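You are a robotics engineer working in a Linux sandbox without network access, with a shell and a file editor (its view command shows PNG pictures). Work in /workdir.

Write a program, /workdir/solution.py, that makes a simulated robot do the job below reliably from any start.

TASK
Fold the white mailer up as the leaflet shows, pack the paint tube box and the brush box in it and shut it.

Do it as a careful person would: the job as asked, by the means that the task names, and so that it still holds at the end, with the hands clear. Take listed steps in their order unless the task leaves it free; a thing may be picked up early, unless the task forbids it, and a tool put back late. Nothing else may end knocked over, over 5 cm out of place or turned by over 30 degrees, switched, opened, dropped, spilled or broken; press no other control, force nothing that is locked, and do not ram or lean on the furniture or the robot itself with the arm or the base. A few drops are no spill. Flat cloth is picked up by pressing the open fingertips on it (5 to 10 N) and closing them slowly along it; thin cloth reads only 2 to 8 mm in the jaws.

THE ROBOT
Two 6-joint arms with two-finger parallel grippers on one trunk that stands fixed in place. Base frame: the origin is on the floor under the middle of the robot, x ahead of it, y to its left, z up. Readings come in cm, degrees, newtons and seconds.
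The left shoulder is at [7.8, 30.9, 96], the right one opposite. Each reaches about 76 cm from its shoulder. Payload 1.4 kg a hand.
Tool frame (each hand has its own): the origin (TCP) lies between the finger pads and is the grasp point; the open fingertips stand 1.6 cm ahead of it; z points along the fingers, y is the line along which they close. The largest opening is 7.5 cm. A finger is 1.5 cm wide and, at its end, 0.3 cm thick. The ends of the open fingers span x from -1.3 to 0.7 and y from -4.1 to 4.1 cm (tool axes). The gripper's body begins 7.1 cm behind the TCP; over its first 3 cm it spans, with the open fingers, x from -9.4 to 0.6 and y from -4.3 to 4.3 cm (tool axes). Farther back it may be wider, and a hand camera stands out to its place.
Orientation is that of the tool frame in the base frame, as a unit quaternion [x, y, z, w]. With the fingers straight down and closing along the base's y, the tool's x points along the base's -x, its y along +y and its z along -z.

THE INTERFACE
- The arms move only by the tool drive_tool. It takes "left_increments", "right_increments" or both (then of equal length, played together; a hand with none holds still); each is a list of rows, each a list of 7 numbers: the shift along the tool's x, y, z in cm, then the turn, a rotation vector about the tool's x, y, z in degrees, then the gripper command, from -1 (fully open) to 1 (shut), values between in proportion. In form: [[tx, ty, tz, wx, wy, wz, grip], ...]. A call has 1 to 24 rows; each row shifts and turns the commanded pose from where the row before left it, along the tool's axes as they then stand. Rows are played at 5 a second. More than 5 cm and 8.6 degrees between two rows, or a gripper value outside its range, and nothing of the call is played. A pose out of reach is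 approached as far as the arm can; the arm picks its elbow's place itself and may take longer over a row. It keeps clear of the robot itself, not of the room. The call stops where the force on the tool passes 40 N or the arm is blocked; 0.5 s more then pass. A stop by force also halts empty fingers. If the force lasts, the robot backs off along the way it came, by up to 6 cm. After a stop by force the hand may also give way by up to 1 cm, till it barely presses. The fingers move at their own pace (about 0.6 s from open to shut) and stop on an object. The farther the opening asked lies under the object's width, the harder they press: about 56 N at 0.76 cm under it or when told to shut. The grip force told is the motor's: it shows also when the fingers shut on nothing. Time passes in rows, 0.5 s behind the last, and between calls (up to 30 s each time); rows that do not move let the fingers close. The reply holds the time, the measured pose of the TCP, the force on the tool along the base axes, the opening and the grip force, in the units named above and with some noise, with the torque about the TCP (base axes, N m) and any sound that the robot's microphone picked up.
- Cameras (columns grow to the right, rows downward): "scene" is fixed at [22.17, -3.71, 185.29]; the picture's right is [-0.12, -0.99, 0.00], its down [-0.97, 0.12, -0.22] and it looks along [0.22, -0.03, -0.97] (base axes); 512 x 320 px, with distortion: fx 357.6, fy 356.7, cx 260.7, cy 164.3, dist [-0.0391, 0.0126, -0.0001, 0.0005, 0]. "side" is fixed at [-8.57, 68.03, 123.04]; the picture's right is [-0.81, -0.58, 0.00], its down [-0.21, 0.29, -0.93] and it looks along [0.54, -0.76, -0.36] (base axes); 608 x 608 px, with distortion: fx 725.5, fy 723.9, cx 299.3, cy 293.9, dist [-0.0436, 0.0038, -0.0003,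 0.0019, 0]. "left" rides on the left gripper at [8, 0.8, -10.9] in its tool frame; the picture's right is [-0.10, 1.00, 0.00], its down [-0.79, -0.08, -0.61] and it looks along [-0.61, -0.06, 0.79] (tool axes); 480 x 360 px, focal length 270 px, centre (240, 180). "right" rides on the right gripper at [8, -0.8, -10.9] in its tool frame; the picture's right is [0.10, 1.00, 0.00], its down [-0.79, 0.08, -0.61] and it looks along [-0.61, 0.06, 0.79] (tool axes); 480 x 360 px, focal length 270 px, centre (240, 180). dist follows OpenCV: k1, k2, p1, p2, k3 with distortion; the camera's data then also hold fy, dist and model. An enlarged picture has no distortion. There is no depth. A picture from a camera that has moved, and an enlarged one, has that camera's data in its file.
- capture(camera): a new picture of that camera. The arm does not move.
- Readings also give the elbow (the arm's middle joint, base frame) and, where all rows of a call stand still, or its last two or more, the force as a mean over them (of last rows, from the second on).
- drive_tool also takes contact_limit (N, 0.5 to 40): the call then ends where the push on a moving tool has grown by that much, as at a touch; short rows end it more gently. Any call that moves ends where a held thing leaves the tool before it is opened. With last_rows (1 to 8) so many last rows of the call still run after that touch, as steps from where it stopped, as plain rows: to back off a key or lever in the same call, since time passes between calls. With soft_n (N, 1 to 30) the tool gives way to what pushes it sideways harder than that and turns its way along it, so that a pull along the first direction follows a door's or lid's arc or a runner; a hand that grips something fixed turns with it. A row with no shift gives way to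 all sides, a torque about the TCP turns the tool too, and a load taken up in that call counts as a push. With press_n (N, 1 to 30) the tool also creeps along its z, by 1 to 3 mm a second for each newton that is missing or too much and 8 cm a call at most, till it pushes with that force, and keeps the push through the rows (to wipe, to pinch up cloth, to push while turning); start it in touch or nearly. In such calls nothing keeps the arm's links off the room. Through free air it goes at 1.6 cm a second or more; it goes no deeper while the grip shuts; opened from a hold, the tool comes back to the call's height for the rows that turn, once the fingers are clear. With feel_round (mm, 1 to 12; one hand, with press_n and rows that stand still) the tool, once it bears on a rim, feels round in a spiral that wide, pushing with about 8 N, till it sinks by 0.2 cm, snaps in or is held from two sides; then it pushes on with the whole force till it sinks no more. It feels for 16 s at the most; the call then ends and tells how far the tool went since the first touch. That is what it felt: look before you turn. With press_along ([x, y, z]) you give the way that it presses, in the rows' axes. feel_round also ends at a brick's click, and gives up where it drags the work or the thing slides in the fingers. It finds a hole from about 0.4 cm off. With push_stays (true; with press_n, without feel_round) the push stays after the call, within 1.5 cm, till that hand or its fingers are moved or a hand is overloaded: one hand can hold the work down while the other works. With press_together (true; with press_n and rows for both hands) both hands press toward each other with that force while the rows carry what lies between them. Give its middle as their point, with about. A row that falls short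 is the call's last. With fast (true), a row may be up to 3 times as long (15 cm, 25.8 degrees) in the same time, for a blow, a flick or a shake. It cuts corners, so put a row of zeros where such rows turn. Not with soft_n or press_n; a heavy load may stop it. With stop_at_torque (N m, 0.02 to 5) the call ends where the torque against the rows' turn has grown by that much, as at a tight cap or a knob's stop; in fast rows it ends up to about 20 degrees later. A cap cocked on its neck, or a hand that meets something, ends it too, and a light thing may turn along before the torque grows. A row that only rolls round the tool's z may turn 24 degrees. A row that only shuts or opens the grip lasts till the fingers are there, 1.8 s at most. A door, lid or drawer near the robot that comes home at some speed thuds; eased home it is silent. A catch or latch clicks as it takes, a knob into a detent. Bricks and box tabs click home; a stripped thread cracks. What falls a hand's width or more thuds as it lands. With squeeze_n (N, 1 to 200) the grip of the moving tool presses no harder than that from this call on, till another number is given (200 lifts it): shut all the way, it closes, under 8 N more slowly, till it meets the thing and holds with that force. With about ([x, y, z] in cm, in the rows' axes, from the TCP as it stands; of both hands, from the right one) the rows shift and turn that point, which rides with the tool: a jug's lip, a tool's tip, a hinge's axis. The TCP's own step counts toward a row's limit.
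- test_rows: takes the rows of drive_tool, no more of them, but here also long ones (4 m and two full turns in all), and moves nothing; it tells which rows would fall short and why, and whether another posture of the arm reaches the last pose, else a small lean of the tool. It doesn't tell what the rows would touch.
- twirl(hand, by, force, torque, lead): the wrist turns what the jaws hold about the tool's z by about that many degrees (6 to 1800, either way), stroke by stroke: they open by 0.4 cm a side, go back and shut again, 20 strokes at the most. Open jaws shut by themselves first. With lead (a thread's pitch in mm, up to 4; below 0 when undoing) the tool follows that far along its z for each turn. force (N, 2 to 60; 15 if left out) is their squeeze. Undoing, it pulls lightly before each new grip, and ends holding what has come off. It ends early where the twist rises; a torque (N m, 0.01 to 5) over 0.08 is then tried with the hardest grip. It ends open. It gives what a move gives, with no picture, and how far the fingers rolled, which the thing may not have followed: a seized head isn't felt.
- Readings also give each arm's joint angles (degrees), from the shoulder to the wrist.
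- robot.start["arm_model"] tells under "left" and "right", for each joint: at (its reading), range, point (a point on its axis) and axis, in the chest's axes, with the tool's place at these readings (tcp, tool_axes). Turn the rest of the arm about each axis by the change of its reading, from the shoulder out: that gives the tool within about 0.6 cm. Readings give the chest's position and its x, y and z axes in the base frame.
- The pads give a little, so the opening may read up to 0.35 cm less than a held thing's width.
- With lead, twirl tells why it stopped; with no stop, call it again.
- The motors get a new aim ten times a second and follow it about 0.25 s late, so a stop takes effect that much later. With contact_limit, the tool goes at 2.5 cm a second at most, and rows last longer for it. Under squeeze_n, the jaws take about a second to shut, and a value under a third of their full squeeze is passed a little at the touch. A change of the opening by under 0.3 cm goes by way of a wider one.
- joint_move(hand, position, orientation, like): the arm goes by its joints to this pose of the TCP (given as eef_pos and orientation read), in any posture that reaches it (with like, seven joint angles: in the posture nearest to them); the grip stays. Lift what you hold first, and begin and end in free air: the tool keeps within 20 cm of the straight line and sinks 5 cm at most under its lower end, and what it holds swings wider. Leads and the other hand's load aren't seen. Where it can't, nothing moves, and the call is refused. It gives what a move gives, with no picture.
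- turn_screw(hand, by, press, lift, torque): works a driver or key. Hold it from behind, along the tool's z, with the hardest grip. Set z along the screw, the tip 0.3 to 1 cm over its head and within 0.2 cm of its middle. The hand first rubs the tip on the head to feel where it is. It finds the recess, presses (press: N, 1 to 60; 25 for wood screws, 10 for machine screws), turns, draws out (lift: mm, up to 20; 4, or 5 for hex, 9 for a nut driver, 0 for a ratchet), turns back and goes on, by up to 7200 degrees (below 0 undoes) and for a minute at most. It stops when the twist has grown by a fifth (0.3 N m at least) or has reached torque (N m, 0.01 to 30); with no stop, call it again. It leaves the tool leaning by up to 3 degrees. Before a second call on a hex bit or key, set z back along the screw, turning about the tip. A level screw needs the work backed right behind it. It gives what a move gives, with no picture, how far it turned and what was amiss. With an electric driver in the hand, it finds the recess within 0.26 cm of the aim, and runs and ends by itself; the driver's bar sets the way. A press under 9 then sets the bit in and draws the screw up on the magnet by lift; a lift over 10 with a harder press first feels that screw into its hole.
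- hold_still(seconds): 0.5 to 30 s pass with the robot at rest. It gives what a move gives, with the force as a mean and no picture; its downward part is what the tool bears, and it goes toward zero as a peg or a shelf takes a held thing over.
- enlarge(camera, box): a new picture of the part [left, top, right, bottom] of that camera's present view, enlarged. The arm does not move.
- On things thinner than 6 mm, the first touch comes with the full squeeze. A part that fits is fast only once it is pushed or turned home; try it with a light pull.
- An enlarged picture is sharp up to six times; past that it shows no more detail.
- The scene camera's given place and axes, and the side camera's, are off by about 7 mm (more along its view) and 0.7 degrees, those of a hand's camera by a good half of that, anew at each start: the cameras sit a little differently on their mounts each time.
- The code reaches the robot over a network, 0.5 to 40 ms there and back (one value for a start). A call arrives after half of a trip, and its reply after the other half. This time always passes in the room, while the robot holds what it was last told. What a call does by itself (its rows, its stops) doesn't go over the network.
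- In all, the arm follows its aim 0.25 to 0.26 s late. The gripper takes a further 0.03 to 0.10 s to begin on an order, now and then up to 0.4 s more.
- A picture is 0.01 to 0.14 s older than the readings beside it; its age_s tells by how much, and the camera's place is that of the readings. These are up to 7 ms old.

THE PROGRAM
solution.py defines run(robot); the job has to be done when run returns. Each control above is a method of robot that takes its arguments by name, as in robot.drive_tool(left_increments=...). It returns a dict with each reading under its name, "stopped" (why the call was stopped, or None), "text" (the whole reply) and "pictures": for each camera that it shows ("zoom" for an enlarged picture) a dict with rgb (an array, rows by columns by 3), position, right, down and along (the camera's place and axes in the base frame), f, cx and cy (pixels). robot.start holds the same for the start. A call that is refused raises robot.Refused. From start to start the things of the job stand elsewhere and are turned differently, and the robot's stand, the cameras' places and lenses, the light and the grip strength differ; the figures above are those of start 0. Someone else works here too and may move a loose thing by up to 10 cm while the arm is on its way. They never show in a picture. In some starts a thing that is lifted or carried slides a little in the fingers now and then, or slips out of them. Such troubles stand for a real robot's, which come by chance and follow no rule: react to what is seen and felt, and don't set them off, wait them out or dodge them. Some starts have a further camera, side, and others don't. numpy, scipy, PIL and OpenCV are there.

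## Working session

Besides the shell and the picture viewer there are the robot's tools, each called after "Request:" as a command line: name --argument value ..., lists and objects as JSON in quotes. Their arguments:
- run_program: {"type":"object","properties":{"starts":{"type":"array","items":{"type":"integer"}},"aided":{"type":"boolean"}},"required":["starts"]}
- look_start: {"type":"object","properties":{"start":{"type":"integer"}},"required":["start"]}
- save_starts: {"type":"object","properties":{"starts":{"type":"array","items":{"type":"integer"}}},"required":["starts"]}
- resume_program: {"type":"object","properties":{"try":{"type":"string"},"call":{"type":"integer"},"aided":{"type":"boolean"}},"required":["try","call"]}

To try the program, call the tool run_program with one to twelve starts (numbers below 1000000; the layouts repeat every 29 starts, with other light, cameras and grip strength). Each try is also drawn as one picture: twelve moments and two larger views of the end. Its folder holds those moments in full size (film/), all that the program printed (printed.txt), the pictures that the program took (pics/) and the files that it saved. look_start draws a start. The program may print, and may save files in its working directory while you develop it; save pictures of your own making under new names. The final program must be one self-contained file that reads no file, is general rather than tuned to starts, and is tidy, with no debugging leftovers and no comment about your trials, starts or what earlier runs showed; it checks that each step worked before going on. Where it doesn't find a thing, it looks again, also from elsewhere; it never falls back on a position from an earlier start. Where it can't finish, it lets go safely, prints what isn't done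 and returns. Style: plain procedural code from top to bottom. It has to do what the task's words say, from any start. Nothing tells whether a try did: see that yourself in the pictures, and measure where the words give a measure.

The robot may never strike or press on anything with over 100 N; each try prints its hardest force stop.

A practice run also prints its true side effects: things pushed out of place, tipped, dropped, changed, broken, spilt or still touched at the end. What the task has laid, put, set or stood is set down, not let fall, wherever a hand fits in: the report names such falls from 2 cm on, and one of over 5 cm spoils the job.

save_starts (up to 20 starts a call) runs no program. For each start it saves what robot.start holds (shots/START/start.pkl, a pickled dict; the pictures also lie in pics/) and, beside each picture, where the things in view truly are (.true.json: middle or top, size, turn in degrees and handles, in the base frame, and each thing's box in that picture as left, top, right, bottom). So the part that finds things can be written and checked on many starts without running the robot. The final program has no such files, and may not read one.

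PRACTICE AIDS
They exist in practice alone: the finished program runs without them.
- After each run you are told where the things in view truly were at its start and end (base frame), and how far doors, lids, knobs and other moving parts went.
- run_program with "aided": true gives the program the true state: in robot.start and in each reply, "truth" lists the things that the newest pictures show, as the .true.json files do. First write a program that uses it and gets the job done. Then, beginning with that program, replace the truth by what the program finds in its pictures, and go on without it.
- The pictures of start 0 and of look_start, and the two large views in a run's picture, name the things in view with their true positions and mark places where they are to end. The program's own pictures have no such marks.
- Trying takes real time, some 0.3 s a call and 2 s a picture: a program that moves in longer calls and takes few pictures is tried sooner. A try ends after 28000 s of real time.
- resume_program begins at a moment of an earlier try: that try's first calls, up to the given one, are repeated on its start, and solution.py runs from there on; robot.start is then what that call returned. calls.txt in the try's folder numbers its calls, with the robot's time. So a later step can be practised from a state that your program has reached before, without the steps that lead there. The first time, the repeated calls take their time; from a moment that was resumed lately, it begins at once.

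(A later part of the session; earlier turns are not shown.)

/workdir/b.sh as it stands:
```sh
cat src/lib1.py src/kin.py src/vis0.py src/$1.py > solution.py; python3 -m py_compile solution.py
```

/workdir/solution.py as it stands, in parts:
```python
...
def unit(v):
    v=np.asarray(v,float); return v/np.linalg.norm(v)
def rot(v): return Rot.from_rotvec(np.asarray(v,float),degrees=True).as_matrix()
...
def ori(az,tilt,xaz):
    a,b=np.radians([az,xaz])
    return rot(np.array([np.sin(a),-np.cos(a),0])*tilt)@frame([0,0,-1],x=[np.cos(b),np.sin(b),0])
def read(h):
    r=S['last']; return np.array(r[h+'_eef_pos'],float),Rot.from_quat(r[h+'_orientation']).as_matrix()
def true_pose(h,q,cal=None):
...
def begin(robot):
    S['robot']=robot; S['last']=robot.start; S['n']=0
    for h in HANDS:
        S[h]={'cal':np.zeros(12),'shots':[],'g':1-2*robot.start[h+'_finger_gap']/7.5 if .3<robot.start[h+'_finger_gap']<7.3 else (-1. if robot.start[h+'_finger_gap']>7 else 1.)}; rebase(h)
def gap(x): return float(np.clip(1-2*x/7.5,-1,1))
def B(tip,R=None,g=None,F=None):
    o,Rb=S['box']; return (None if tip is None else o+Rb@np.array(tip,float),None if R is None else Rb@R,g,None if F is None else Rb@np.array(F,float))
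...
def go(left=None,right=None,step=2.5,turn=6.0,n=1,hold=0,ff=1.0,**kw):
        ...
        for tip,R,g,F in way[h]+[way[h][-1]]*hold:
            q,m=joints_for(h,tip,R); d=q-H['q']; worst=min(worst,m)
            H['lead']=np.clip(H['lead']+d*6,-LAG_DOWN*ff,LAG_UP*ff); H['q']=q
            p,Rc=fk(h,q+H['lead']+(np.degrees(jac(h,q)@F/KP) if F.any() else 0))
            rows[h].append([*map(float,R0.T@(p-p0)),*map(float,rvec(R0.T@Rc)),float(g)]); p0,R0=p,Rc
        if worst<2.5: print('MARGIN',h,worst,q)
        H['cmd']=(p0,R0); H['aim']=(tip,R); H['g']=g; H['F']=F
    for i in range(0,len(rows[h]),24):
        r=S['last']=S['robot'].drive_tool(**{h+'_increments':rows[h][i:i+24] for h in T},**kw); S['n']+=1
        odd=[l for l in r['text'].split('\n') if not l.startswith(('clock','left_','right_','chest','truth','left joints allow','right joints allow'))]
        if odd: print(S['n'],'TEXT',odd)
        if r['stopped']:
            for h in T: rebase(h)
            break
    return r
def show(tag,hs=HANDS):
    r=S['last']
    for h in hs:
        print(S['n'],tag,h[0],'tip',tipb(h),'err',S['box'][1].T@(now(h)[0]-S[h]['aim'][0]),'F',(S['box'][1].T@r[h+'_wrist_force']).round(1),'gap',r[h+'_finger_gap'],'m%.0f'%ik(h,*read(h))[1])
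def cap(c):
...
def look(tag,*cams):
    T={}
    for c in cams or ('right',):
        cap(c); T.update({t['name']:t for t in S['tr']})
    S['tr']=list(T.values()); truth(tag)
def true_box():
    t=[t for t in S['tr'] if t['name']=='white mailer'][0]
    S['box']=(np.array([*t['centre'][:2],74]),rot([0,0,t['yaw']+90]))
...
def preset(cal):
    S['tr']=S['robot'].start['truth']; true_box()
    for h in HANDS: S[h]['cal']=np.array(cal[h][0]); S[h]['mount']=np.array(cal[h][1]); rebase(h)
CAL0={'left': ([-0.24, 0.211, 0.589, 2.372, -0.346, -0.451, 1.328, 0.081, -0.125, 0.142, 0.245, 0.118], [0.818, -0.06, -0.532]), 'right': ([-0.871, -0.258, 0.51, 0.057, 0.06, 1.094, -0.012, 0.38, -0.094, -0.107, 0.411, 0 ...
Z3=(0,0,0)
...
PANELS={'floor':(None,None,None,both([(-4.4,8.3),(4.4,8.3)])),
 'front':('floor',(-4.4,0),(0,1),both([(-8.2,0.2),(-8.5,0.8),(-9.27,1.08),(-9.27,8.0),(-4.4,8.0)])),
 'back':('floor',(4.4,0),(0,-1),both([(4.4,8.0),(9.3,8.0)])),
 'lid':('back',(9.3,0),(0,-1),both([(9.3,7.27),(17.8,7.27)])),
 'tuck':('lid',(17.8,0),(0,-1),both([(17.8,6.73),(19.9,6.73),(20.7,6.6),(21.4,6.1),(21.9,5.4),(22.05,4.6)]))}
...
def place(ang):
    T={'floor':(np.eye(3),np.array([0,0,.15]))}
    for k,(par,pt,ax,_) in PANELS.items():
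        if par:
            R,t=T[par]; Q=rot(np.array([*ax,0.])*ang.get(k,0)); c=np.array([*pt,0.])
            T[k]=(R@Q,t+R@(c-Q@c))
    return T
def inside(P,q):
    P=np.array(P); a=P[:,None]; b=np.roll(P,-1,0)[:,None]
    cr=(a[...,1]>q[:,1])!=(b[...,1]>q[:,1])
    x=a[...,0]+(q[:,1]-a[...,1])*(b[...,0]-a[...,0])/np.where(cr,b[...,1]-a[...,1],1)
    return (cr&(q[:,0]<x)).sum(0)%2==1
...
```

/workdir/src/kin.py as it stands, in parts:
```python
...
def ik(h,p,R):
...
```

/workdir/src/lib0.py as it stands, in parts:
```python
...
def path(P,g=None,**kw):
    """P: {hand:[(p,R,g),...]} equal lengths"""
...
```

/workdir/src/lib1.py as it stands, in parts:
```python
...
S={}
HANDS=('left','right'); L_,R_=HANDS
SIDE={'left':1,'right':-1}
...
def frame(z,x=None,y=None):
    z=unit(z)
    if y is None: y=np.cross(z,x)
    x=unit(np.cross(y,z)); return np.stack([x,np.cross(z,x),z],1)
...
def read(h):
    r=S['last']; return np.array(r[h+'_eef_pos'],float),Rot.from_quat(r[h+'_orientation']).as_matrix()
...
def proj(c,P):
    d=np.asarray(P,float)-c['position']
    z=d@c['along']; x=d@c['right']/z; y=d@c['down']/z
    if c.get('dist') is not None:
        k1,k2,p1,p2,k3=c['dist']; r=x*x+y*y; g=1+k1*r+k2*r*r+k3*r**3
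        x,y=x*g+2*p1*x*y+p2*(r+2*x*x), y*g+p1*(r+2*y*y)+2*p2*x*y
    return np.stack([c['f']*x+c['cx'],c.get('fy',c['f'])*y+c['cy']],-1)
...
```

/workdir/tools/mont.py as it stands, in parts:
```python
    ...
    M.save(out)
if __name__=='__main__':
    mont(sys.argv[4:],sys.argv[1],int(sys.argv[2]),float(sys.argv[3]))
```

```bash
cd /workdir && cat > tools/geo.py <<'EOF'
import json,glob,sys,os
for f in ('lib1','kin','vis0'): exec(open(f'/workdir/src/{f}.py').read())
from scipy.spatial import ConvexHull
def load(path):
    c=json.load(open(path[:-4]+'.json'))
    for k in ('position','right','down','along'): c[k]=np.array(c[k],float)
    c['rgb']=cv2.imread(path)[:,:,::-1].copy()
    return c
def save(name,ims,cols=2):
    if not isinstance(ims,list): ims=[ims]
    h=max(i.shape[0] for i in ims); w=max(i.shape[1] for i in ims); cols=min(cols,len(ims))
    M=np.full((h*((len(ims)+cols-1)//cols),w*cols,3),255,np.uint8)
    for k,i in enumerate(ims): M[k//cols*h:k//cols*h+i.shape[0],k%cols*w:k%cols*w+i.shape[1]]=i
    cv2.imwrite('/workdir/v/'+name+'.png',M[:,:,::-1])
def boxv(x,y,z): return np.array([[a,b,c] for a in x for b in y for c in z],float)
def cyl(a,b,r,n=10):
    a,b=np.array(a,float),np.array(b,float); F=frame(b-a,x=[.3,.5,.8]); t=np.arange(n)*2*np.pi/n
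    ring=r*(np.cos(t)[:,None]*F[:,0]+np.sin(t)[:,None]*F[:,1]); return np.vstack([a+ring,b+ring])
def hand_parts(h,g):
    P={}
    lev=[(1.45,-.6,.25),(-.85,-2.6,.5),(-4,-5.5,1.5),(-6,-9.4,2.),(-7.1,-9.4,2.)]
    for s in (1,-1):
        for i,(a,b) in enumerate(zip(lev,lev[1:])):
            P['f%+d_%d'%(s,i)]=np.array([[x,s*(g/2+y),z] for z,x0,t in (a,b) for x in (x0,.6) for y in (0,t)])
    P['body']=boxv((-9.4,.6),(-4.3,4.3),(-10.1,-7.1))
    P['motor']=cyl((-4.45,0,-10.1),(-4.45,0,-19),3.2)
    s=SIDE[h]; ax=frame([-.61,-.06*s,.79],y=[-.1*s,1,0]); cam=np.array([8,.8*s,-10.9])
    P['cam']=boxv((-1.4,1.4),(-1.4,1.4),(-2.8,0))@ax.T+cam
    P['boom']=cyl((-2,0,-13),cam-1.4*ax[:,2],.6,6)
    return P
def arm_parts(h,p,R):
    q,m=ik(h,p,R); s=SIDE[h]; yaw=np.radians(-s*q[0]); e=np.array([np.cos(yaw),np.sin(yaw),0])
    way=lambda a:np.sin(np.radians(a))*e+[0,0,np.cos(np.radians(a))]
    A=np.array([6,30*s,96])+2*e; E=A+26.4*way(q[1]); V=E+25.22*way(q[1]+q[2]-13.77); W=V+7.4*way(q[1]+q[2]+q[3])
    return {'upper':cyl(A,E,3.2),'fore':cyl(E,V,3.2),'wrist':cyl(V,W,3.5)}
def parts(h,p,R,g,arm=True):
    P={k:p+v@R.T for k,v in hand_parts(h,g).items()}
    if arm: P.update(arm_parts(h,p,R))
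    return P
def wire(im,c,P,col,up=1):
    for v in P.values():
        if ((v-c['position'])@c['along']).min()<1: continue
        q=proj(c,v)*up; cv2.polylines(im,[cv2.convexHull(q.astype(np.float32)).astype(np.int32)],True,col,1,cv2.LINE_AA)
    return im
EOF
cat > /tmp/t.py <<'EOF'
exec(open('/workdir/tools/geo.py').read())
ims=[]
for n,box in ((0,None),):
    st=pickle.load(open(f'/workdir/shots/{n}/start.pkl','rb')); S['last']=st
    c=st['pictures']['side']; im=cv2.resize((255*(c['rgb']/255)**.55).astype(np.uint8),None,fx=2,fy=2,interpolation=cv2.INTER_CUBIC)
    for h in HANDS: wire(im,c,parts(h,*read(h),7.5),(255,0,0),2)
    ims+=[im[180:960,:380],cv2.resize(im[0:440,900:],None,fx=1.75,fy=1.75)]
save('a',ims)
EOF
python3 /tmp/t.py
```

```text
(no output)
```

View /workdir/v/a.png

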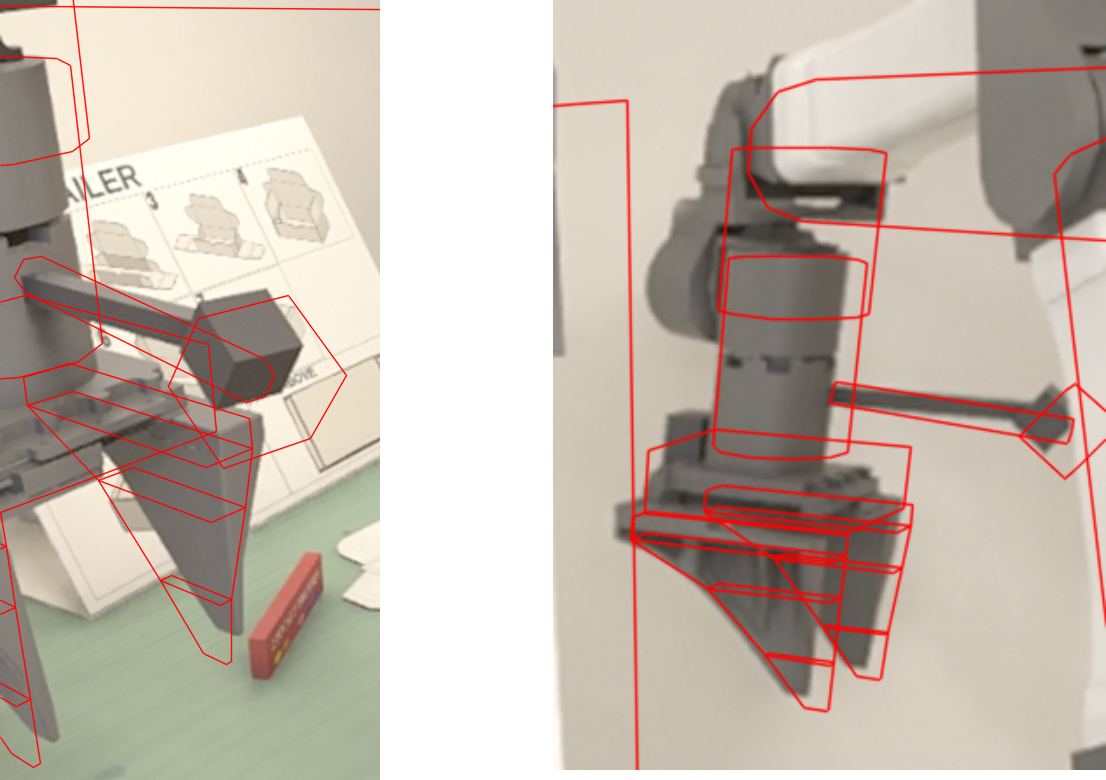

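```bash
cd /workdir && cat >> tools/geo.py <<'EOF'
from functools import lru_cache
def surf(v,step=.6):
    H=ConvexHull(v); out=[v]
    for t in H.simplices:
        a,b,c=v[t]; n=int(max(np.linalg.norm(b-a),np.linalg.norm(c-a),np.linalg.norm(c-b))/step)+1
        i,j=np.mgrid[:n+1,:n+1]; k=i+j<=n; out.append(a+i[k,None]/n*(b-a)+j[k,None]/n*(c-a))
    p=np.vstack(out); return p[np.unique(np.round(p/(step*.7)),axis=0,return_index=True)[1]]
@lru_cache(None)
def hand_geo(h,g):
    P=hand_parts(h,g); pts=[np.vstack([v,surf(v,.25 if k.endswith('_0') else .45 if k[0]=='f' else .8)]) for k,v in P.items()]
    return np.vstack(pts),np.concatenate([[k]*len(p) for k,p in zip(P,pts)]),{k:np.unique(ConvexHull(v).equations.round(5),axis=0) for k,v in P.items()}
def seg_of(h,p,R):
    q,m=ik(h,p,R); s=SIDE[h]; yaw=np.radians(-s*q[0]); e=np.array([np.cos(yaw),np.sin(yaw),0])
    way=lambda a:np.sin(np.radians(a))*e+[0,0,np.cos(np.radians(a))]
    A=np.array([6,30*s,96])+2*e; E=A+26.4*way(q[1]); V=E+25.22*way(q[1]+q[2]-13.77); d=way(q[1]+q[2]+q[3]); W=V+7.4*d
    out=way(q[1]+q[2]+q[3]-90)
    return np.array([V,(V+W)/2,W,W+4*out,V+(E-V)*.25,V+(E-V)*.5])
def hand_hand(A,Bb):
    (pa,Ra,ga),(pb,Rb,gb)=A,Bb
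    Pa,Na,_=hand_geo('left',round(ga,1)); Pb,Nb,Eb=hand_geo('right',round(gb,1))
    X=(pa+Pa@Ra.T-pb)@Rb; best=(99,'')
    for k,E in Eb.items():
        d=(X@E[:,:3].T+E[:,3]).max(1); i=d.argmin()
        if d[i]<best[0]: best=(d[i],Na[i]+'/'+k)
    wa,wb=seg_of('left',pa,Ra),seg_of('right',pb,Rb)
    for w,P,nm in ((wa,pb+Pb[::3]@Rb.T,'wristL'),(wb,pa+Pa[::3]@Ra.T,'wristR')):
        d=np.linalg.norm(w[:,None]-P,axis=2).min()-3.6
        if d<best[0]: best=(d,nm)
    d=np.linalg.norm(wa[:,None]-wb,axis=2).min()-7.2
    return (d,'wrists') if d<best[0] else best
def hand_body(h,p,R,g):
    P=np.vstack([p+hand_geo(h,round(g,1))[0][::2]@R.T]); d=np.maximum(P[:,0]-13,np.abs(P[:,2]-90.5)-1.5).min()
    w=seg_of(h,p,R); return min(d,(np.hypot(np.maximum(w[:,0]-13,0),np.maximum(np.abs(w[:,2]-90.5)-1.5,0))-3.6).min())
def hand_table(h,p,R,g):
    P,N,_=hand_geo(h,round(g,1)); z=(p+P@R.T)[:,2]-74; k=np.array([not n.endswith('_0') for n in N]); return z[k].min()
def hand_card(h,p,R,g,ang,o,Rb,skip=()):
    P,N,_=hand_geo(h,round(g,1)); X=(p+P@R.T-o)@Rb; out={}
    for k,(Rk,t) in place(ang).items():
        if k in skip: continue
        Y=(X-t)@Rk; Q=np.array(PANELS[k][3]); near=(np.abs(Y[:,2])<2)&(Y[:,:2]>Q.min(0)-2).all(1)&(Y[:,:2]<Q.max(0)+2).all(1)
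        if not near.any(): continue
        Y=Y[near]; a=Q[:,None]; e=np.roll(Q,-1,0)[:,None]-a
        s=(((Y[:,:2]-a)*e).sum(2)/(e*e).sum(2)).clip(0,1); d2=np.linalg.norm(Y[:,:2]-a-s[...,None]*e,axis=2).min(0)
        d2=np.where(inside(Q,Y[:,:2]),-d2,d2); dz=np.abs(Y[:,2])-.15
        d=np.where((d2>0)&(dz>0),np.hypot(d2,dz),np.maximum(d2,dz)); i=d.argmin(); out[k]=(round(float(d[i]),2),N[near][i])
    return out
def render(hands,ang,o,Rb,eye,at=(0,0,4),f=1100,size=(480,400),extra=()):
    eye=o+Rb@np.array(eye,float); F=frame(o+Rb@np.array(at,float)-eye,y=[0.001,0,-1]); W,H=size
    c=dict(position=eye,right=F[:,0],down=F[:,1],along=F[:,2],f=f,cx=W/2,cy=H/2)
    im=np.full((H,W,3),(150,190,150),np.float32); zb=np.full((H,W),1e9); yy,xx=np.mgrid[:H,:W]
    ray=np.stack([(xx-W/2)/f,(yy-H/2)/f,np.ones((H,W))],-1)@F.T
    def poly(V,col,edge=False):
        if ((V-eye)@F[:,2]).min()<3: return
        n=np.cross(V-V.mean(0),np.roll(V,-1,0)-V.mean(0)).sum(0)
        if np.linalg.norm(n)<1e-9: return
        n=unit(n); q=np.round(proj(c,V)*16).astype(np.int32); x0,y0=np.clip(q.min(0)//16-1,0,[W,H]); x1,y1=np.clip(q.max(0)//16+2,0,[W,H])
        if x1<=x0 or y1<=y0: return
        m=np.zeros((y1-y0,x1-x0),np.uint8); qq=[q-[x0*16,y0*16]]; cv2.fillPoly(m,qq,1,shift=4)
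        if edge: cv2.polylines(m,qq,True,2,1,shift=4)
        z=((V[0]-eye)@n)/(ray[y0:y1,x0:x1]@n+1e-9); k=(m>0)&(z<zb[y0:y1,x0:x1])&(z>0)
        zb[y0:y1,x0:x1][k]=z[k]; sh=.55+.45*abs(n@unit([-.4,.3,.85])); im[y0:y1,x0:x1][k]=np.array(col)*sh; im[y0:y1,x0:x1][k&(m==2)]=60
    for k,(R,t) in place(ang).items():
        for w in (-.15,.15): poly(o+(np.c_[np.array(PANELS[k][3]),np.full(len(PANELS[k][3]),w)]@R.T+t)@Rb.T,(255,250,235) if w>0 else (235,215,170),True)
    todo=[(v,(90,120,255) if h=='left' else (255,110,90)) for h,(p,R,g) in hands.items() for v in parts(h,p,R,g).values()]+list(extra)
    for v,col in todo:
        Hh=ConvexHull(v)
        for t,e in zip(Hh.simplices,Hh.equations):
            if e[:3]@eye+e[3]>0: poly(v[t],col)
    return im.clip(0,255).astype(np.uint8)
EOF
cat > tools/dry.py <<'EOF'
# dry run of solution.py against a kinematic stand-in: reach, hand-hand, trunk and table clearances per call
import sys
exec(open('/workdir/tools/geo.py').read())
class Fake:
    class Refused(Exception): pass
    def __init__(s,n):
        s.start=pickle.load(open(f'/workdir/shots/{n}/start.pkl','rb')); s.start['truth']=json.load(open(f'/workdir/shots/{n}/pics/000_scene.true.json'))['things']
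        s.P={h:[np.array(s.start[h+'_eef_pos']),Rot.from_quat(s.start[h+'_orientation']).as_matrix(),7.5] for h in HANDS}; s.n=0; s.log=[]
    def reply(s):
        r={'stopped':None,'text':'','truth':s.start['truth'],'clock':0}
        for h,(p,R,g) in s.P.items(): r.update({h+'_eef_pos':p,h+'_orientation':Rot.from_matrix(R).as_quat(),h+'_finger_gap':g,h+'_wrist_force':np.zeros(3),h+'_grip_force':0})
        return r
    def drive_tool(s,**kw):
        s.n+=1; w={'hh':(99,''),'body':99,'table':99,'reach':99}
        for i in range(max(len(kw.get(h+'_increments',[])) for h in HANDS)):
            for h in HANDS:
                if h+'_increments' in kw:
                    r=np.array(kw[h+'_increments'][i]); p,R,g=s.P[h]; assert np.linalg.norm(r[:3])<=5 and np.linalg.norm(r[3:6])<=8.6,r
                    s.P[h]=[p+R@r[:3],R@rot(r[3:6]),(1-r[6])*3.75]
                    w['body']=min(w['body'],hand_body(h,*s.P[h])); w['table']=min(w['table'],hand_table(h,*s.P[h])); w['reach']=min(w['reach'],ik(h,*s.P[h][:2])[1])
            w['hh']=min(w['hh'],hand_hand(s.P['left'],s.P['right']))
        if w['hh'][0]<2 or w['body']<2 or w['table']<.5 or w['reach']<4: print('  !! call',s.n,'hh %.1f %s'%w['hh'],'body %.1f table %.1f reach %.0f'%(w['body'],w['table'],w['reach']),file=sys.stderr)
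        s.log.append({h:tuple(v) for h,v in s.P.items()})
        return s.reply()
    def hold_still(s,**k): s.n+=1; return s.reply()
    def capture(s,camera): s.n+=1; return dict(s.reply(),pictures={camera:s.start['pictures'][camera]})
if __name__=='__main__':
    G={}; exec(open('/workdir/solution.py').read(),G); G['print']=lambda *a,**k:None
    G['run'](Fake(int(sys.argv[1]) if sys.argv[1:] else 0))
EOF
cat > src/e3.py <<'EOF'
def run(robot):
    begin(robot); preset(CAL0)
    RL=ori(-90,42,90); LE=25; RR=ori(25,LE,-90); d=np.zeros(3); V=-6.5
    go(left=[B([-1,6.5,8],RL,gap(4.5)),B([-1,6.5,1.5])],right=B(d+[-12,V,8],RR,1))
    go(left=[B([-1,6.5,.6]),B(None,F=[0,0,-5])],step=.3,n=2)
    go(left=[B([-5.2,6.5,.6],F=[-2.5,0,-5]),B(None,F=[0,0,-14])],step=.5,n=2); show('drag',[L_]); look('drag'); true_box()
    def arc(r,a,up=0): a=np.radians(a); return np.array([-4.4-r*np.cos(a),V,.15+r*np.sin(a)+up])
    def push(a,fr,ft): a=np.radians(a); return [fr*np.cos(a)+ft*np.sin(a),0,-fr*np.sin(a)+ft*np.cos(a)]
    go(right=[B(d+[-10.3,V,2],RR,F=Z3),B(d+[-10.3,V,-2.5])]); go(right=B(d+[-7.7,V,-2.5],F=[1.5,0,0]),step=.5); show('in',[R_]); look('in')
    for a in (10,20,30,40):
        go(right=[B(arc(4.87,a)+[1.6,0,-2.5],F=push(a,1.5,2))],step=.5); show('arc',[R_]); look('arc %d'%a)
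    go(right=[B([-8.5,V,-1],F=Z3)],step=.5); look('free')
    for a in (70,90,110,130,150):
        go(right=[B(arc(3.3,b)+[0,0,max(0,b-90)*.003],F=push(b,0,1.5)) for b in np.linspace(0,a,8)]); show('arc',[R_]); look('arc %d'%a)
        go(right=[B(arc(3.5,b),F=Z3) for b in np.linspace(a,max(0,a-95),8)]); look('free')
    for i in range(3):
        robot.hold_still(seconds=10); look('later')
EOF
sh b.sh e3; time python3 tools/dry.py
```

```text
  !! call 2 hh 5.7 body/f-1_3 body 18.0 table 0.2 reach 52
  !! call 3 hh 4.5 body/f+1_3 body 14.4 table -1.6 reach 49
  !! call 5 hh 1.3 f-1_3/f-1_2 body 5.4 table -1.0 reach 30
  !! call 6 hh 1.1 f-1_3/f-1_2 body 6.2 table -0.7 reach 32
  !! call 8 hh 1.0 f-1_2/f+1_2 body 8.6 table 1.0 reach 36
  !! call 10 hh 1.3 body/f+1_2 body 9.4 table 2.4 reach 36
  !! call 12 hh 1.4 body/f+1_2 body 10.0 table 3.3 reach 37
  !! call 14 hh 1.6 body/f+1_2 body 10.6 table 4.0 reach 38
  !! call 16 hh 1.4 f-1_3/f+1_2 body 7.4 table 0.6 reach 33
  !! call 18 hh 1.7 body/f+1_2 body 9.2 table 3.1 reach 36
  !! call 20 hh 1.6 body/f+1_2 body 8.2 table 1.7 reach 34
  !! call 22 hh 1.5 body/f+1_2 body 9.1 table 2.3 reach 36
  !! call 24 hh 1.6 body/f+1_2 body 8.2 table 1.7 reach 34
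  !! call 26 hh 1.5 body/f+1_2 body 9.1 table 2.3 reach 36
  !! call 28 hh 1.8 body/f+1_2 body 8.5 table 2.6 reach 35
  !! call 30 hh 1.6 body/f+1_2 body 8.7 table 2.0 reach 35
  !! call 34 hh 1.5 body/f+1_2 body 8.5 table 2.0 reach 35
  !! call 36 hh 1.8 body/f+1_2 body 10.3 table 3.8 reach 38

real	0m6.001s
user	0m5.230s
sys	0m0.485s
```

```bash
cd /workdir && sed -i "s/G\['print'\]=lambda \*a,\*\*k:None/G['print']=lambda *a,**k:None; G['KP']=1e9/" tools/dry.py && sed -i 's/V=-6.5/V=-7/; s/,6\.5,/,7,/g' src/e3.py && sh b.sh e3; python3 tools/dry.py
```

```text
  !! call 5 hh 2.5 f-1_2/f-1_2 body 5.4 table -1.0 reach 29
  !! call 6 hh 1.2 f-1_1/f-1_2 body 6.1 table -0.8 reach 31
  !! call 8 hh 1.1 f-1_2/f-1_2 body 8.4 table 0.3 reach 34
  !! call 10 hh 1.0 f-1_2/f-1_2 body 8.9 table 1.4 reach 35
  !! call 12 hh 1.0 f-1_2/f-1_2 body 9.4 table 2.2 reach 35
  !! call 14 hh 0.9 f-1_2/f-1_2 body 10.0 table 3.0 reach 36
  !! call 16 hh 1.1 f-1_2/f-1_2 body 7.4 table 0.6 reach 32
  !! call 18 hh 0.8 f-1_2/f+1_2 body 9.1 table 2.7 reach 35
  !! call 20 hh 0.9 f-1_3/f+1_2 body 8.2 table 1.7 reach 33
  !! call 22 hh 0.8 f-1_2/f-1_2 body 8.9 table 1.9 reach 35
  !! call 24 hh 0.8 f-1_2/f+1_2 body 8.2 table 1.7 reach 33
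  !! call 26 hh 0.8 f-1_2/f+1_2 body 8.9 table 1.9 reach 35
  !! call 28 hh 0.9 f-1_2/f+1_2 body 8.5 table 2.6 reach 34
  !! call 30 hh 0.8 f-1_3/f-1_2 body 8.5 table 1.7 reach 34
  !! call 32 hh 0.8 f-1_2/f+1_2 body 9.3 table 3.7 reach 35
  !! call 34 hh 0.8 f-1_2/f+1_2 body 8.4 table 1.7 reach 34
  !! call 36 hh 0.8 f-1_2/f+1_2 body 10.3 table 3.8 reach 37
```

Request:
run_program --starts '[0]' --aided true

```text
start 0: the program ran to its end; ended at 73 s after 43 calls; force stops 0; side effects: mailer is still touched; mailer left front ear is still touched; picture: runs/020_start0/film.png
truly, at the start (base frame, cm): white mailer middle [41.1, -4.9, 74.1], turned -91.0 degrees; paint tube box middle [55.9, -25.3, 76.0], turned -133.0 degrees; white mailer inside top [41.5, -4.9, 74.3], turned -91.0 degrees; brush box middle [56.6, 11.4, 75.5], turned -61.0 degrees; white mailer right inner wall middle [40.9, -21.2, 74.1], turned to 0.0 degrees (shut 90.0, open 0.0); white mailer left inner wall middle [41.3, 11.4, 74.1], turned to -0.0 degrees (shut 90.0, open 0.0); white mailer left wall top middle [41.2, 8.7, 74.1], turned to -0.0 degrees (shut 90.0, open 0.0); white mailer right wall top middle [40.9, -18.5, 74.1], turned to -0.0 degrees (shut 90.0, open 0.0)
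truly, at the end (base frame, cm): white mailer middle [40.0, -4.2, 74.2], turned -80.0 degrees; paint tube box middle [55.9, -25.3, 76.0], turned -133.0 degrees; white mailer inside top [40.4, -4.2, 74.3], turned -80.0 degrees; brush box middle [56.6, 11.5, 75.5], turned -61.0 degrees; white mailer left outer wall middle [38.1, 6.4, 74.2], turned to 0.2 degrees (shut 90.0, open 0.0); white mailer left front ear middle [31.7, 4.3, 74.1], turned to 0.0 degrees (shut 90.0, open 0.0); white mailer right front ear middle [35.1, -15.1, 74.2], turned to 0.0 degrees (shut 90.0, open 0.0); white mailer left wall top middle [37.6, 9.1, 74.2], turned to -0.0 degrees (shut 90.0, open 0.0); white mailer front wall middle [33.3, -5.4, 74.1], turned to 0.0 degrees (shut 90.0, open 0.0); white mailer left inner wall middle [37.1, 11.8, 74.2], turned to -0.0 degrees (shut 90.0, open 0.0); white mailer left back ear middle [44.8, 6.6, 74.2], turned to 0.4 degrees (shut 90.0, open 0.0); white mailer right outer wall middle [41.9, -14.9, 74.2], turned to -0.0 degrees (shut 90.0, open 0.0); white mailer right wall top middle [42.4, -17.6, 74.2], turned to 0.0 degrees (shut 90.0, open 0.0); white mailer back wall middle [46.7, -3.0, 74.2], turned to 0.1 degrees (shut 90.0, open 0.0); white mailer right inner wall middle [42.8, -20.3, 74.2], turned to 0.0 degrees (shut 90.0, open 0.0); white mailer left lid wing middle [51.8, 6.9, 74.2], turned to 1.1 degrees (shut 90.0, open 0.0)
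truly, parts that move: white mailer right inner wall turns from 90 (shut) to 0 (open) degrees: 0 at the start, 0 to 0 on the way, 0 at the end; white mailer left inner wall turns from 90 (shut) to 0 (open) degrees: -0 at the start, -0 to -0 on the way, -0 at the end; white mailer left wall top turns from 90 (shut) to 0 (open) degrees: -0 at the start, -0 to -0 on the way, -0 at the end; white mailer right wall top turns from 90 (shut) to 0 (open) degrees: -0 at the start, -0 to -0 on the way, 0 at the end; white mailer left outer wall turns from 90 (shut) to 0 (open) degrees: -0 at the start, -0 to 10.6 on the way, 0.2 at the end; white mailer left front ear turns from 90 (shut) to 0 (open) degrees: -0 at the start, -0 to 9.1 on the way, 0 at the end; white mailer left back ear turns from 90 (shut) to 0 (open) degrees: 0 at the start, 0 to 9.4 on the way, 0.4 at the end; white mailer front wall turns from 90 (shut) to 0 (open) degrees: 0 at the start, 0 to 5.4 on the way, 0 at the end
3 drag l tip [-5.5   7.39  0.35] err [-0.3   0.39 -0.25] F [ 2.  -1.2 11.6] gap 4.5 m51
4 drag  [([39.0, -4.7, 74.2], -87.0, 0)]
6 in r tip [-8.11 -7.13 -2.74] err [-0.41 -0.13 -0.24] F [-4.4 -0.7  2.8] gap 0.02 m29
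7 in  [([39.4, -4.4, 74.2], -84.0, 0)]
8 arc r tip [-7.96 -7.13 -1.73] err [-0.37 -0.13 -0.23] F [-2.8 -0.2 -2.1] gap 0.02 m30
9 arc 10 front=3 Lbe=3 Lfe=3 Lwing=2 Lout=3 [([39.4, -4.4, 74.6], -83.0, 3)]
10 arc r tip [-7.85 -7.17 -1.  ] err [-0.48 -0.17 -0.32] F [-3.3  0.2 -2.3] gap 0.02 m30
11 arc 20 back=1 front=5 Lbe=5 Lfe=5 Lwing=2 Lout=6 [([39.5, -4.4, 74.9], -83.0, 5)]
12 arc r tip [-7.59 -7.19 -0.22] err [-0.57 -0.19 -0.31] F [-3.1  0.3 -3.4] gap 0.02 m31
13 arc 30 back=1 front=5 Lbe=8 Lfe=8 Lwing=4 Lout=9 [([39.7, -4.3, 75.4], -82.0, 9)]
14 arc r tip [-7.5  -7.2   0.17] err [-0.97 -0.2  -0.61] F [-3.4  0.1 -4. ] gap 0.02 m32
15 arc 40 back=2 front=5 Lbe=9 Lfe=9 Lwing=4 Lout=11 [([39.7, -4.3, 75.7], -82.0, 10)]
17 free Lbe=1 Lwing=1 Lout=1 [([39.7, -4.4, 74.2], -82.0, 0)]
18 arc r tip [-7.41 -7.13  2.21] err [-1.88 -0.13 -1.04] F [-4.3  0.7 -1.8] gap 0.02 m34
19 arc 70 back=1 front=3 Lbe=7 Lfe=7 Lwing=3 Lout=8 [([40.0, -4.2, 75.3], -80.0, 8)]
21 free Lwing=1 [([40.0, -4.3, 74.2], -80.0, 0)]
22 arc r tip [-3.43 -6.67  3.97] err [0.97 0.33 0.52] F [-1.1  0.3  0.8] gap 0.02 m37
23 arc 90  [([40.0, -4.2, 74.2], -80.0, 0)]
25 free Lwing=1 [([40.0, -4.2, 74.2], -80.0, 0)]
26 arc r tip [-2.41 -6.82  3.59] err [0.87 0.18 0.28] F [-0.7 -0.4  0.5] gap 0.02 m40
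27 arc 110  [([40.0, -4.2, 74.2], -80.0, 0)]
29 free Lwing=1 [([40.0, -4.2, 74.2], -80.0, 0)]
30 arc r tip [-1.69 -6.69  3.01] err [0.59 0.31 0.21] F [-0.3 -1.   0.1] gap 0.02 m41
31 arc 130  [([40.0, -4.2, 74.2], -80.0, 0)]
33 free Lwing=1 [([40.0, -4.2, 74.2], -80.0, 0)]
34 arc r tip [-1.65 -6.84  1.79] err [-0.11  0.16 -0.19] F [-0.7 -0.4  0.1] gap 0.02 m42
35 arc 150  [([40.0, -4.2, 74.2], -80.0, 0)]
37 free Lwing=1 [([40.0, -4.2, 74.2], -80.0, 0)]
38 later Lwing=1 [([40.0, -4.2, 74.2], -80.0, 0)]
39 later Lwing=1 [([40.0, -4.2, 74.2], -80.0, 0)]
40 later Lwing=1 [([40.0, -4.2, 74.2], -80.0, 0)]
```

```bash
cd /workdir && cat > src/e4.py <<'EOF'
def run(robot):
    begin(robot); preset(CAL0)
    G=3; U=2.4; low=.04
    def pad(s,v,w,lean,F=None,g=G):
        R=ori(-90*s,lean,180); return B(np.array([U,v*s,w])-s*R[:,1]*g/2,R,gap(g),F)
    go(left=[pad(1,19.3,6,10),pad(1,19.2,.6,10)],right=[pad(-1,19.3,6,10),pad(-1,19.2,.6,10)])
    go(**{h:[pad(s,19.1,low,10),pad(s,19.1,low,10,[0,0,-1])] for h,s in SIDE.items()},step=.3,n=2)
    go(**{h:pad(s,18.55,low,10,[0,-3*s,-.7]) for h,s in SIDE.items()},n=4); show('touch'); look('touch')
    go(right=pad(-1,18.45,2.5,10,[0,3,0]),step=.4); show('lift'); look('lift')
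    go(right=pad(-1,18.45,2.5,72,[0,2,0])); show('lean'); look('lean')
    go(right=pad(-1,15.4,1.6,72,[0,0,0]),step=.5); show('under'); look('under')
    def arc(a,g=1,F=None,r=1.6,off=0):
        R=ori(90,90-a,180); return B(np.array([U,-13.9,.15])-R[:,2]*r+R[:,1]*off,R,g,F)
    go(right=arc(18,1),left=pad(1,20,6,10,Z3),hold=3); show('grip'); look('grip')
    a0=18
    for a in (30,50,70,90,120,145):
        go(right=[arc(b,1,[0,0,-6]) for b in np.linspace(a0,a,8)]); show('fold',[R_]); look('fold %d'%a)
        go(right=[arc(a,1,Z3)],n=2)
        go(right=[arc(a,gap(5),Z3,off=-1.)],hold=3); look('free')
        go(right=[arc(a,1)],hold=3); a0=a
    go(right=[arc(a,gap(5),Z3,off=-1.)],hold=3)
    for i in range(3):
        robot.hold_still(seconds=10); look('later')
EOF
sh b.sh e4; python3 tools/dry.py
```

```text
  !! call 11 hh 24.0 body/f-1_0 body 19.2 table -1.2 reach 18
  !! call 13 hh 22.9 f-1_0/f-1_0 body 19.2 table -1.2 reach 19
  !! call 16 hh 23.3 f-1_0/f+1_0 body 19.2 table -1.7 reach 29
  !! call 22 hh 24.9 f-1_0/f+1_3 body 19.3 table 0.3 reach 48
  !! call 43 hh 7.2 wristR body 18.2 table 2.0 reach -21
  !! call 45 hh 7.2 wristR body 18.2 table 2.0 reach -21
  !! call 46 hh 8.0 f-1_0/motor body 19.0 table 1.7 reach -21
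  !! call 48 hh 7.2 wristR body 18.3 table 1.7 reach -20
  !! call 49 hh 8.0 f-1_0/motor body 19.0 table 1.7 reach -21
```

```bash
cd /workdir && sed -i "s/pad(-1,15.4,1.6,72/pad(-1,15.4,1.4,72/; s/go(right=arc(18,1),left/go(right=[pad(-1,15.4,2.6,72,g=0)],left/; s/a0=18/a0=32/; s/(30,50,70,90,120,145)/(40,55,70,90,110,128)/; s/gap(5),Z3,off=-1./gap(4),Z3,off=0./" src/e4.py && sh b.sh e4; python3 tools/dry.py
```

```text
(no output)
```

Request:
run_program --starts '[0]' --aided true

```text
start 0: the program ran to its end; ended at 89 s after 55 calls; force stops 0; side effects: mailer right side is still touched; picture: runs/021_start0/film.png
truly, at the start (base frame, cm): white mailer middle [41.1, -4.9, 74.1], turned -91.0 degrees; paint tube box middle [55.9, -25.3, 76.0], turned -133.0 degrees; white mailer inside top [41.5, -4.9, 74.3], turned -91.0 degrees; brush box middle [56.6, 11.4, 75.5], turned -61.0 degrees; white mailer right inner wall middle [40.9, -21.2, 74.1], turned to 0.0 degrees (shut 90.0, open 0.0); white mailer left inner wall middle [41.3, 11.4, 74.1], turned to -0.0 degrees (shut 90.0, open 0.0); white mailer left wall top middle [41.2, 8.7, 74.1], turned to -0.0 degrees (shut 90.0, open 0.0); white mailer right wall top middle [40.9, -18.5, 74.1], turned to -0.0 degrees (shut 90.0, open 0.0)
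truly, at the end (base frame, cm): white mailer middle [41.0, -5.2, 74.1], turned -90.0 degrees; paint tube box middle [56.2, -25.2, 76.0], turned -132.0 degrees; white mailer inside top [41.4, -5.2, 74.3], turned -90.0 degrees; brush box middle [56.6, 11.4, 75.5], turned -61.0 degrees; white mailer right outer wall middle [41.0, -16.0, 74.1], turned to -0.0 degrees (shut 90.0, open 0.0); white mailer right wall top middle [40.9, -18.8, 74.2], turned to 0.4 degrees (shut 90.0, open 0.0); white mailer right back ear middle [47.7, -15.1, 74.2], turned to 0.0 degrees (shut 90.0, open 0.0); white mailer right inner wall middle [40.9, -21.5, 74.2], turned to 0.1 degrees (shut 90.0, open 0.0); white mailer left inner wall middle [41.2, 11.1, 74.2], turned to 0.0 degrees (shut 90.0, open 0.0); white mailer right front ear middle [34.3, -15.0, 74.2], turned to 0.0 degrees (shut 90.0, open 0.0); white mailer left wall top middle [41.1, 8.3, 74.2], turned to -0.0 degrees (shut 90.0, open 0.0); white mailer right lid wing middle [54.5, -14.3, 74.2], turned to 0.0 degrees (shut 90.0, open 0.0); white mailer left outer wall middle [41.1, 5.6, 74.2], turned to 0.0 degrees (shut 90.0, open 0.0); white mailer left back ear middle [47.8, 4.6, 74.2], turned to 0.3 degrees (shut 90.0, open 0.0); white mailer back wall middle [47.9, -5.3, 74.2], turned to 0.0 degrees (shut 90.0, open 0.0); white mailer left front ear middle [34.4, 4.7, 74.2], turned to 0.3 degrees (shut 90.0, open 0.0)
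truly, parts that move: white mailer right inner wall turns from 90 (shut) to 0 (open) degrees: 0 at the start, 0 to 5 on the way, 0.1 at the end; white mailer left inner wall turns from 90 (shut) to 0 (open) degrees: -0 at the start, -0 to -0 on the way, 0 at the end; white mailer left wall top turns from 90 (shut) to 0 (open) degrees: -0 at the start, -0 to -0 on the way, -0 at the end; white mailer right wall top turns from 90 (shut) to 0 (open) degrees: -0 at the start, -0.2 to 5.7 on the way, 0.4 at the end; white mailer right outer wall turns from 90 (shut) to 0 (open) degrees: -0 at the start, -0.1 to 7.2 on the way, -0 at the end; white mailer left outer wall turns from 90 (shut) to 0 (open) degrees: -0 at the start, -0 to 0.3 on the way, 0 at the end; white mailer right back ear turns from 90 (shut) to 0 (open) degrees: 0 at the start, 0 to 0 on the way, 0 at the end; white mailer left back ear turns from 90 (shut) to 0 (open) degrees: 0 at the start, 0 to 0.3 on the way, 0.3 at the end
3 touch l tip [ 2.16 16.75  0.31] err [-0.24 -0.32  0.01] F [-2.5  3.4  0.1] gap 3.08 m51
3 touch r tip [  2.46 -17.08   0.33] err [ 0.06 -0.    0.03] F [-1.8 -3.3  0. ] gap 3.04 m49
4 touch  [([41.1, -5.0, 74.2], -91.0, 0)]
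5 lift l tip [ 2.17 16.78  0.3 ] err [-0.23 -0.29  0.  ] F [-0.7  3.1  0.4] gap 3.08 m51
5 lift r tip [  2.45 -16.82   2.72] err [ 0.05  0.15 -0.04] F [-0.1 -2.6 -0.3] gap 3.04 m46
6 lift Rin=5 Rout=7 Rtop=6 [([41.1, -5.0, 74.2], -91.0, 0)]
7 lean l tip [ 1.97 15.94  0.43] err [-0.43 -1.13  0.13] F [-0.2  1.5 -0.5] gap 3.05 m51
7 lean r tip [  2.46 -17.57   4.18] err [0.06 0.42 0.25] F [-2.3  2.   1. ] gap 3.04 m15
8 lean  [([41.1, -6.0, 74.2], -90.0, 0)]
9 under l tip [ 2.06 15.91  0.46] err [-0.34 -1.16  0.16] F [-0.4  0.2  0.9] gap 3.05 m51
9 under r tip [  2.22 -14.87   2.63] err [-0.18  0.07 -0.19] F [ 0.9 -0.9 -0.8] gap 3.04 m18
10 under  [([41.1, -6.1, 74.2], -90.0, 0)]
11 grip l tip [ 2.33 18.3   6.53] err [-0.07 -0.23  0.27] F [-0.1 -0.  -0.5] gap 3.05 m40
11 grip r tip [  2.45 -15.37   2.75] err [0.05 0.03 0.15] F [-0.8  0.6  0.9] gap 0.03 m18
12 grip  [([41.1, -6.1, 74.2], -90.0, 0)]
13 fold r tip [  2.03 -15.57   0.31] err [-0.37 -0.44 -0.87] F [-0.1 -1.5  3.5] gap 0.03 m40
14 fold 40  [([41.1, -6.1, 74.2], -90.0, 0)]
17 free  [([41.1, -6.1, 74.2], -90.0, 0)]
19 fold r tip [  2.55 -15.51   0.37] err [ 0.15 -0.69 -1.09] F [ 2.8 -0.5  2.3] gap 0.0 m53
20 fold 55  [([41.1, -6.1, 74.2], -90.0, 0)]
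23 free  [([41.1, -6.2, 74.2], -90.0, 0)]
25 fold r tip [  2.25 -15.18   0.44] err [-0.15 -0.74 -1.21] F [ 0.4 -1.5  1.1] gap 0.01 m51
26 fold 70  [([41.1, -6.0, 74.2], -90.0, 0)]
29 free  [([41.1, -6.0, 74.2], -90.0, 0)]
31 fold r tip [  1.98 -14.16   0.53] err [-0.42 -0.26 -1.22] F [ 0.2 -0.1  0. ] gap 0.0 m44
32 fold 90  [([41.1, -6.0, 74.2], -90.0, 0)]
35 free  [([41.1, -6.0, 74.2], -90.0, 0)]
37 fold r tip [  2.24 -13.27   0.51] err [-0.16  0.08 -1.14] F [-2.5 -0.3  1.3] gap 0.02 m31
38 fold 110  [([41.2, -5.7, 74.2], -90.0, 0)]
41 free  [([41.1, -5.3, 74.2], -90.0, 0)]
43 fold r tip [  2.61 -12.71   0.6 ] err [ 0.21  0.2  -0.81] F [-1.1 -2.3  2.6] gap 0.0 m13
44 fold 128  [([41.1, -5.3, 74.2], -90.0, 0)]
47 free  [([41.1, -5.3, 74.1], -90.0, 0)]
50 later  [([41.0, -5.2, 74.1], -90.0, 0)]
51 later  [([41.0, -5.2, 74.1], -90.0, 0)]
52 later  [([41.0, -5.2, 74.1], -90.0, 0)]
```

```bash
cd /workdir && cat > src/e4.py <<'EOF'
def run(robot):
    begin(robot); preset(CAL0)
    G=3; U=2.2; low=.04
    def pad(s,v,w,lean,F=None,g=G):
        R=ori(-90*s,lean,180); return B(np.array([U,v*s,w])-s*R[:,1]*g/2,R,gap(g),F)
    go(left=[pad(1,19.3,6,8),pad(1,19.2,.6,8)],right=[pad(-1,19.3,6,8),pad(-1,19.2,.6,8)])
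    go(**{h:[pad(s,19.1,low,8),pad(s,19.1,low,8,[0,0,-1])] for h,s in SIDE.items()},step=.3,n=2)
    go(**{h:pad(s,18.55,low,8,[0,-3.5*s,-.7]) for h,s in SIDE.items()},n=4); show('touch'); look('touch')
    def ed(a,P,T):
        a=np.radians(a); return pad(-1,8.3+10.2*np.cos(a),low+10.2*np.sin(a),8,[0,P*np.cos(a)+T*np.sin(a),-P*np.sin(a)+T*np.cos(a)])
    for a0,a1 in ((0,15),(15,30),(30,45),(45,60)):
        go(right=[ed(a,3.5,min(.8,a*.04)) for a in np.linspace(a0,a1,6)],left=[pad(1,18.55,low,8,[0,-3.5*np.cos(np.radians(a)),-.7]) for a in np.linspace(a0,a1,6)]); show('curl',[R_]); look('curl %d'%a1)
    go(right=[ed(60,0,0),pad(-1,15.5,12,8,Z3)],left=[pad(1,19,low,8,Z3),pad(1,19.3,6,8)],n=2); look('free')
    RL=ori(-90,40,180); RR=ori(90,40,180)
    go(left=[B([0,3,6],RL,1),B([0,3,.5])],right=[B([0,-23,12],RR,1),B([0,-21,.7])]); go(left=B([0,3,.3],F=[0,0,-10]),n=3)
    def arc(a,T): a=np.radians(a); return B([0,-8.3-4*np.cos(a)-.4*np.sin(a),.15+4*np.sin(a)-.4*np.cos(a)],F=[0,T*np.sin(a),T*np.cos(a)])
    go(right=B([0,-14,.7]),step=1); show('under',[R_]); look('under')
    for a in (70,90,110,130):
        go(right=[arc(b,2) for b in np.linspace(20,a,8)]); show('arc',[R_]); look('arc %d'%a)
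        go(right=[arc(b,0) for b in np.linspace(a,20,8)]); look('free')
    for i in range(3):
        robot.hold_still(seconds=10); look('later')
EOF
sh b.sh e4; python3 tools/dry.py
```

```text
(no output)
```

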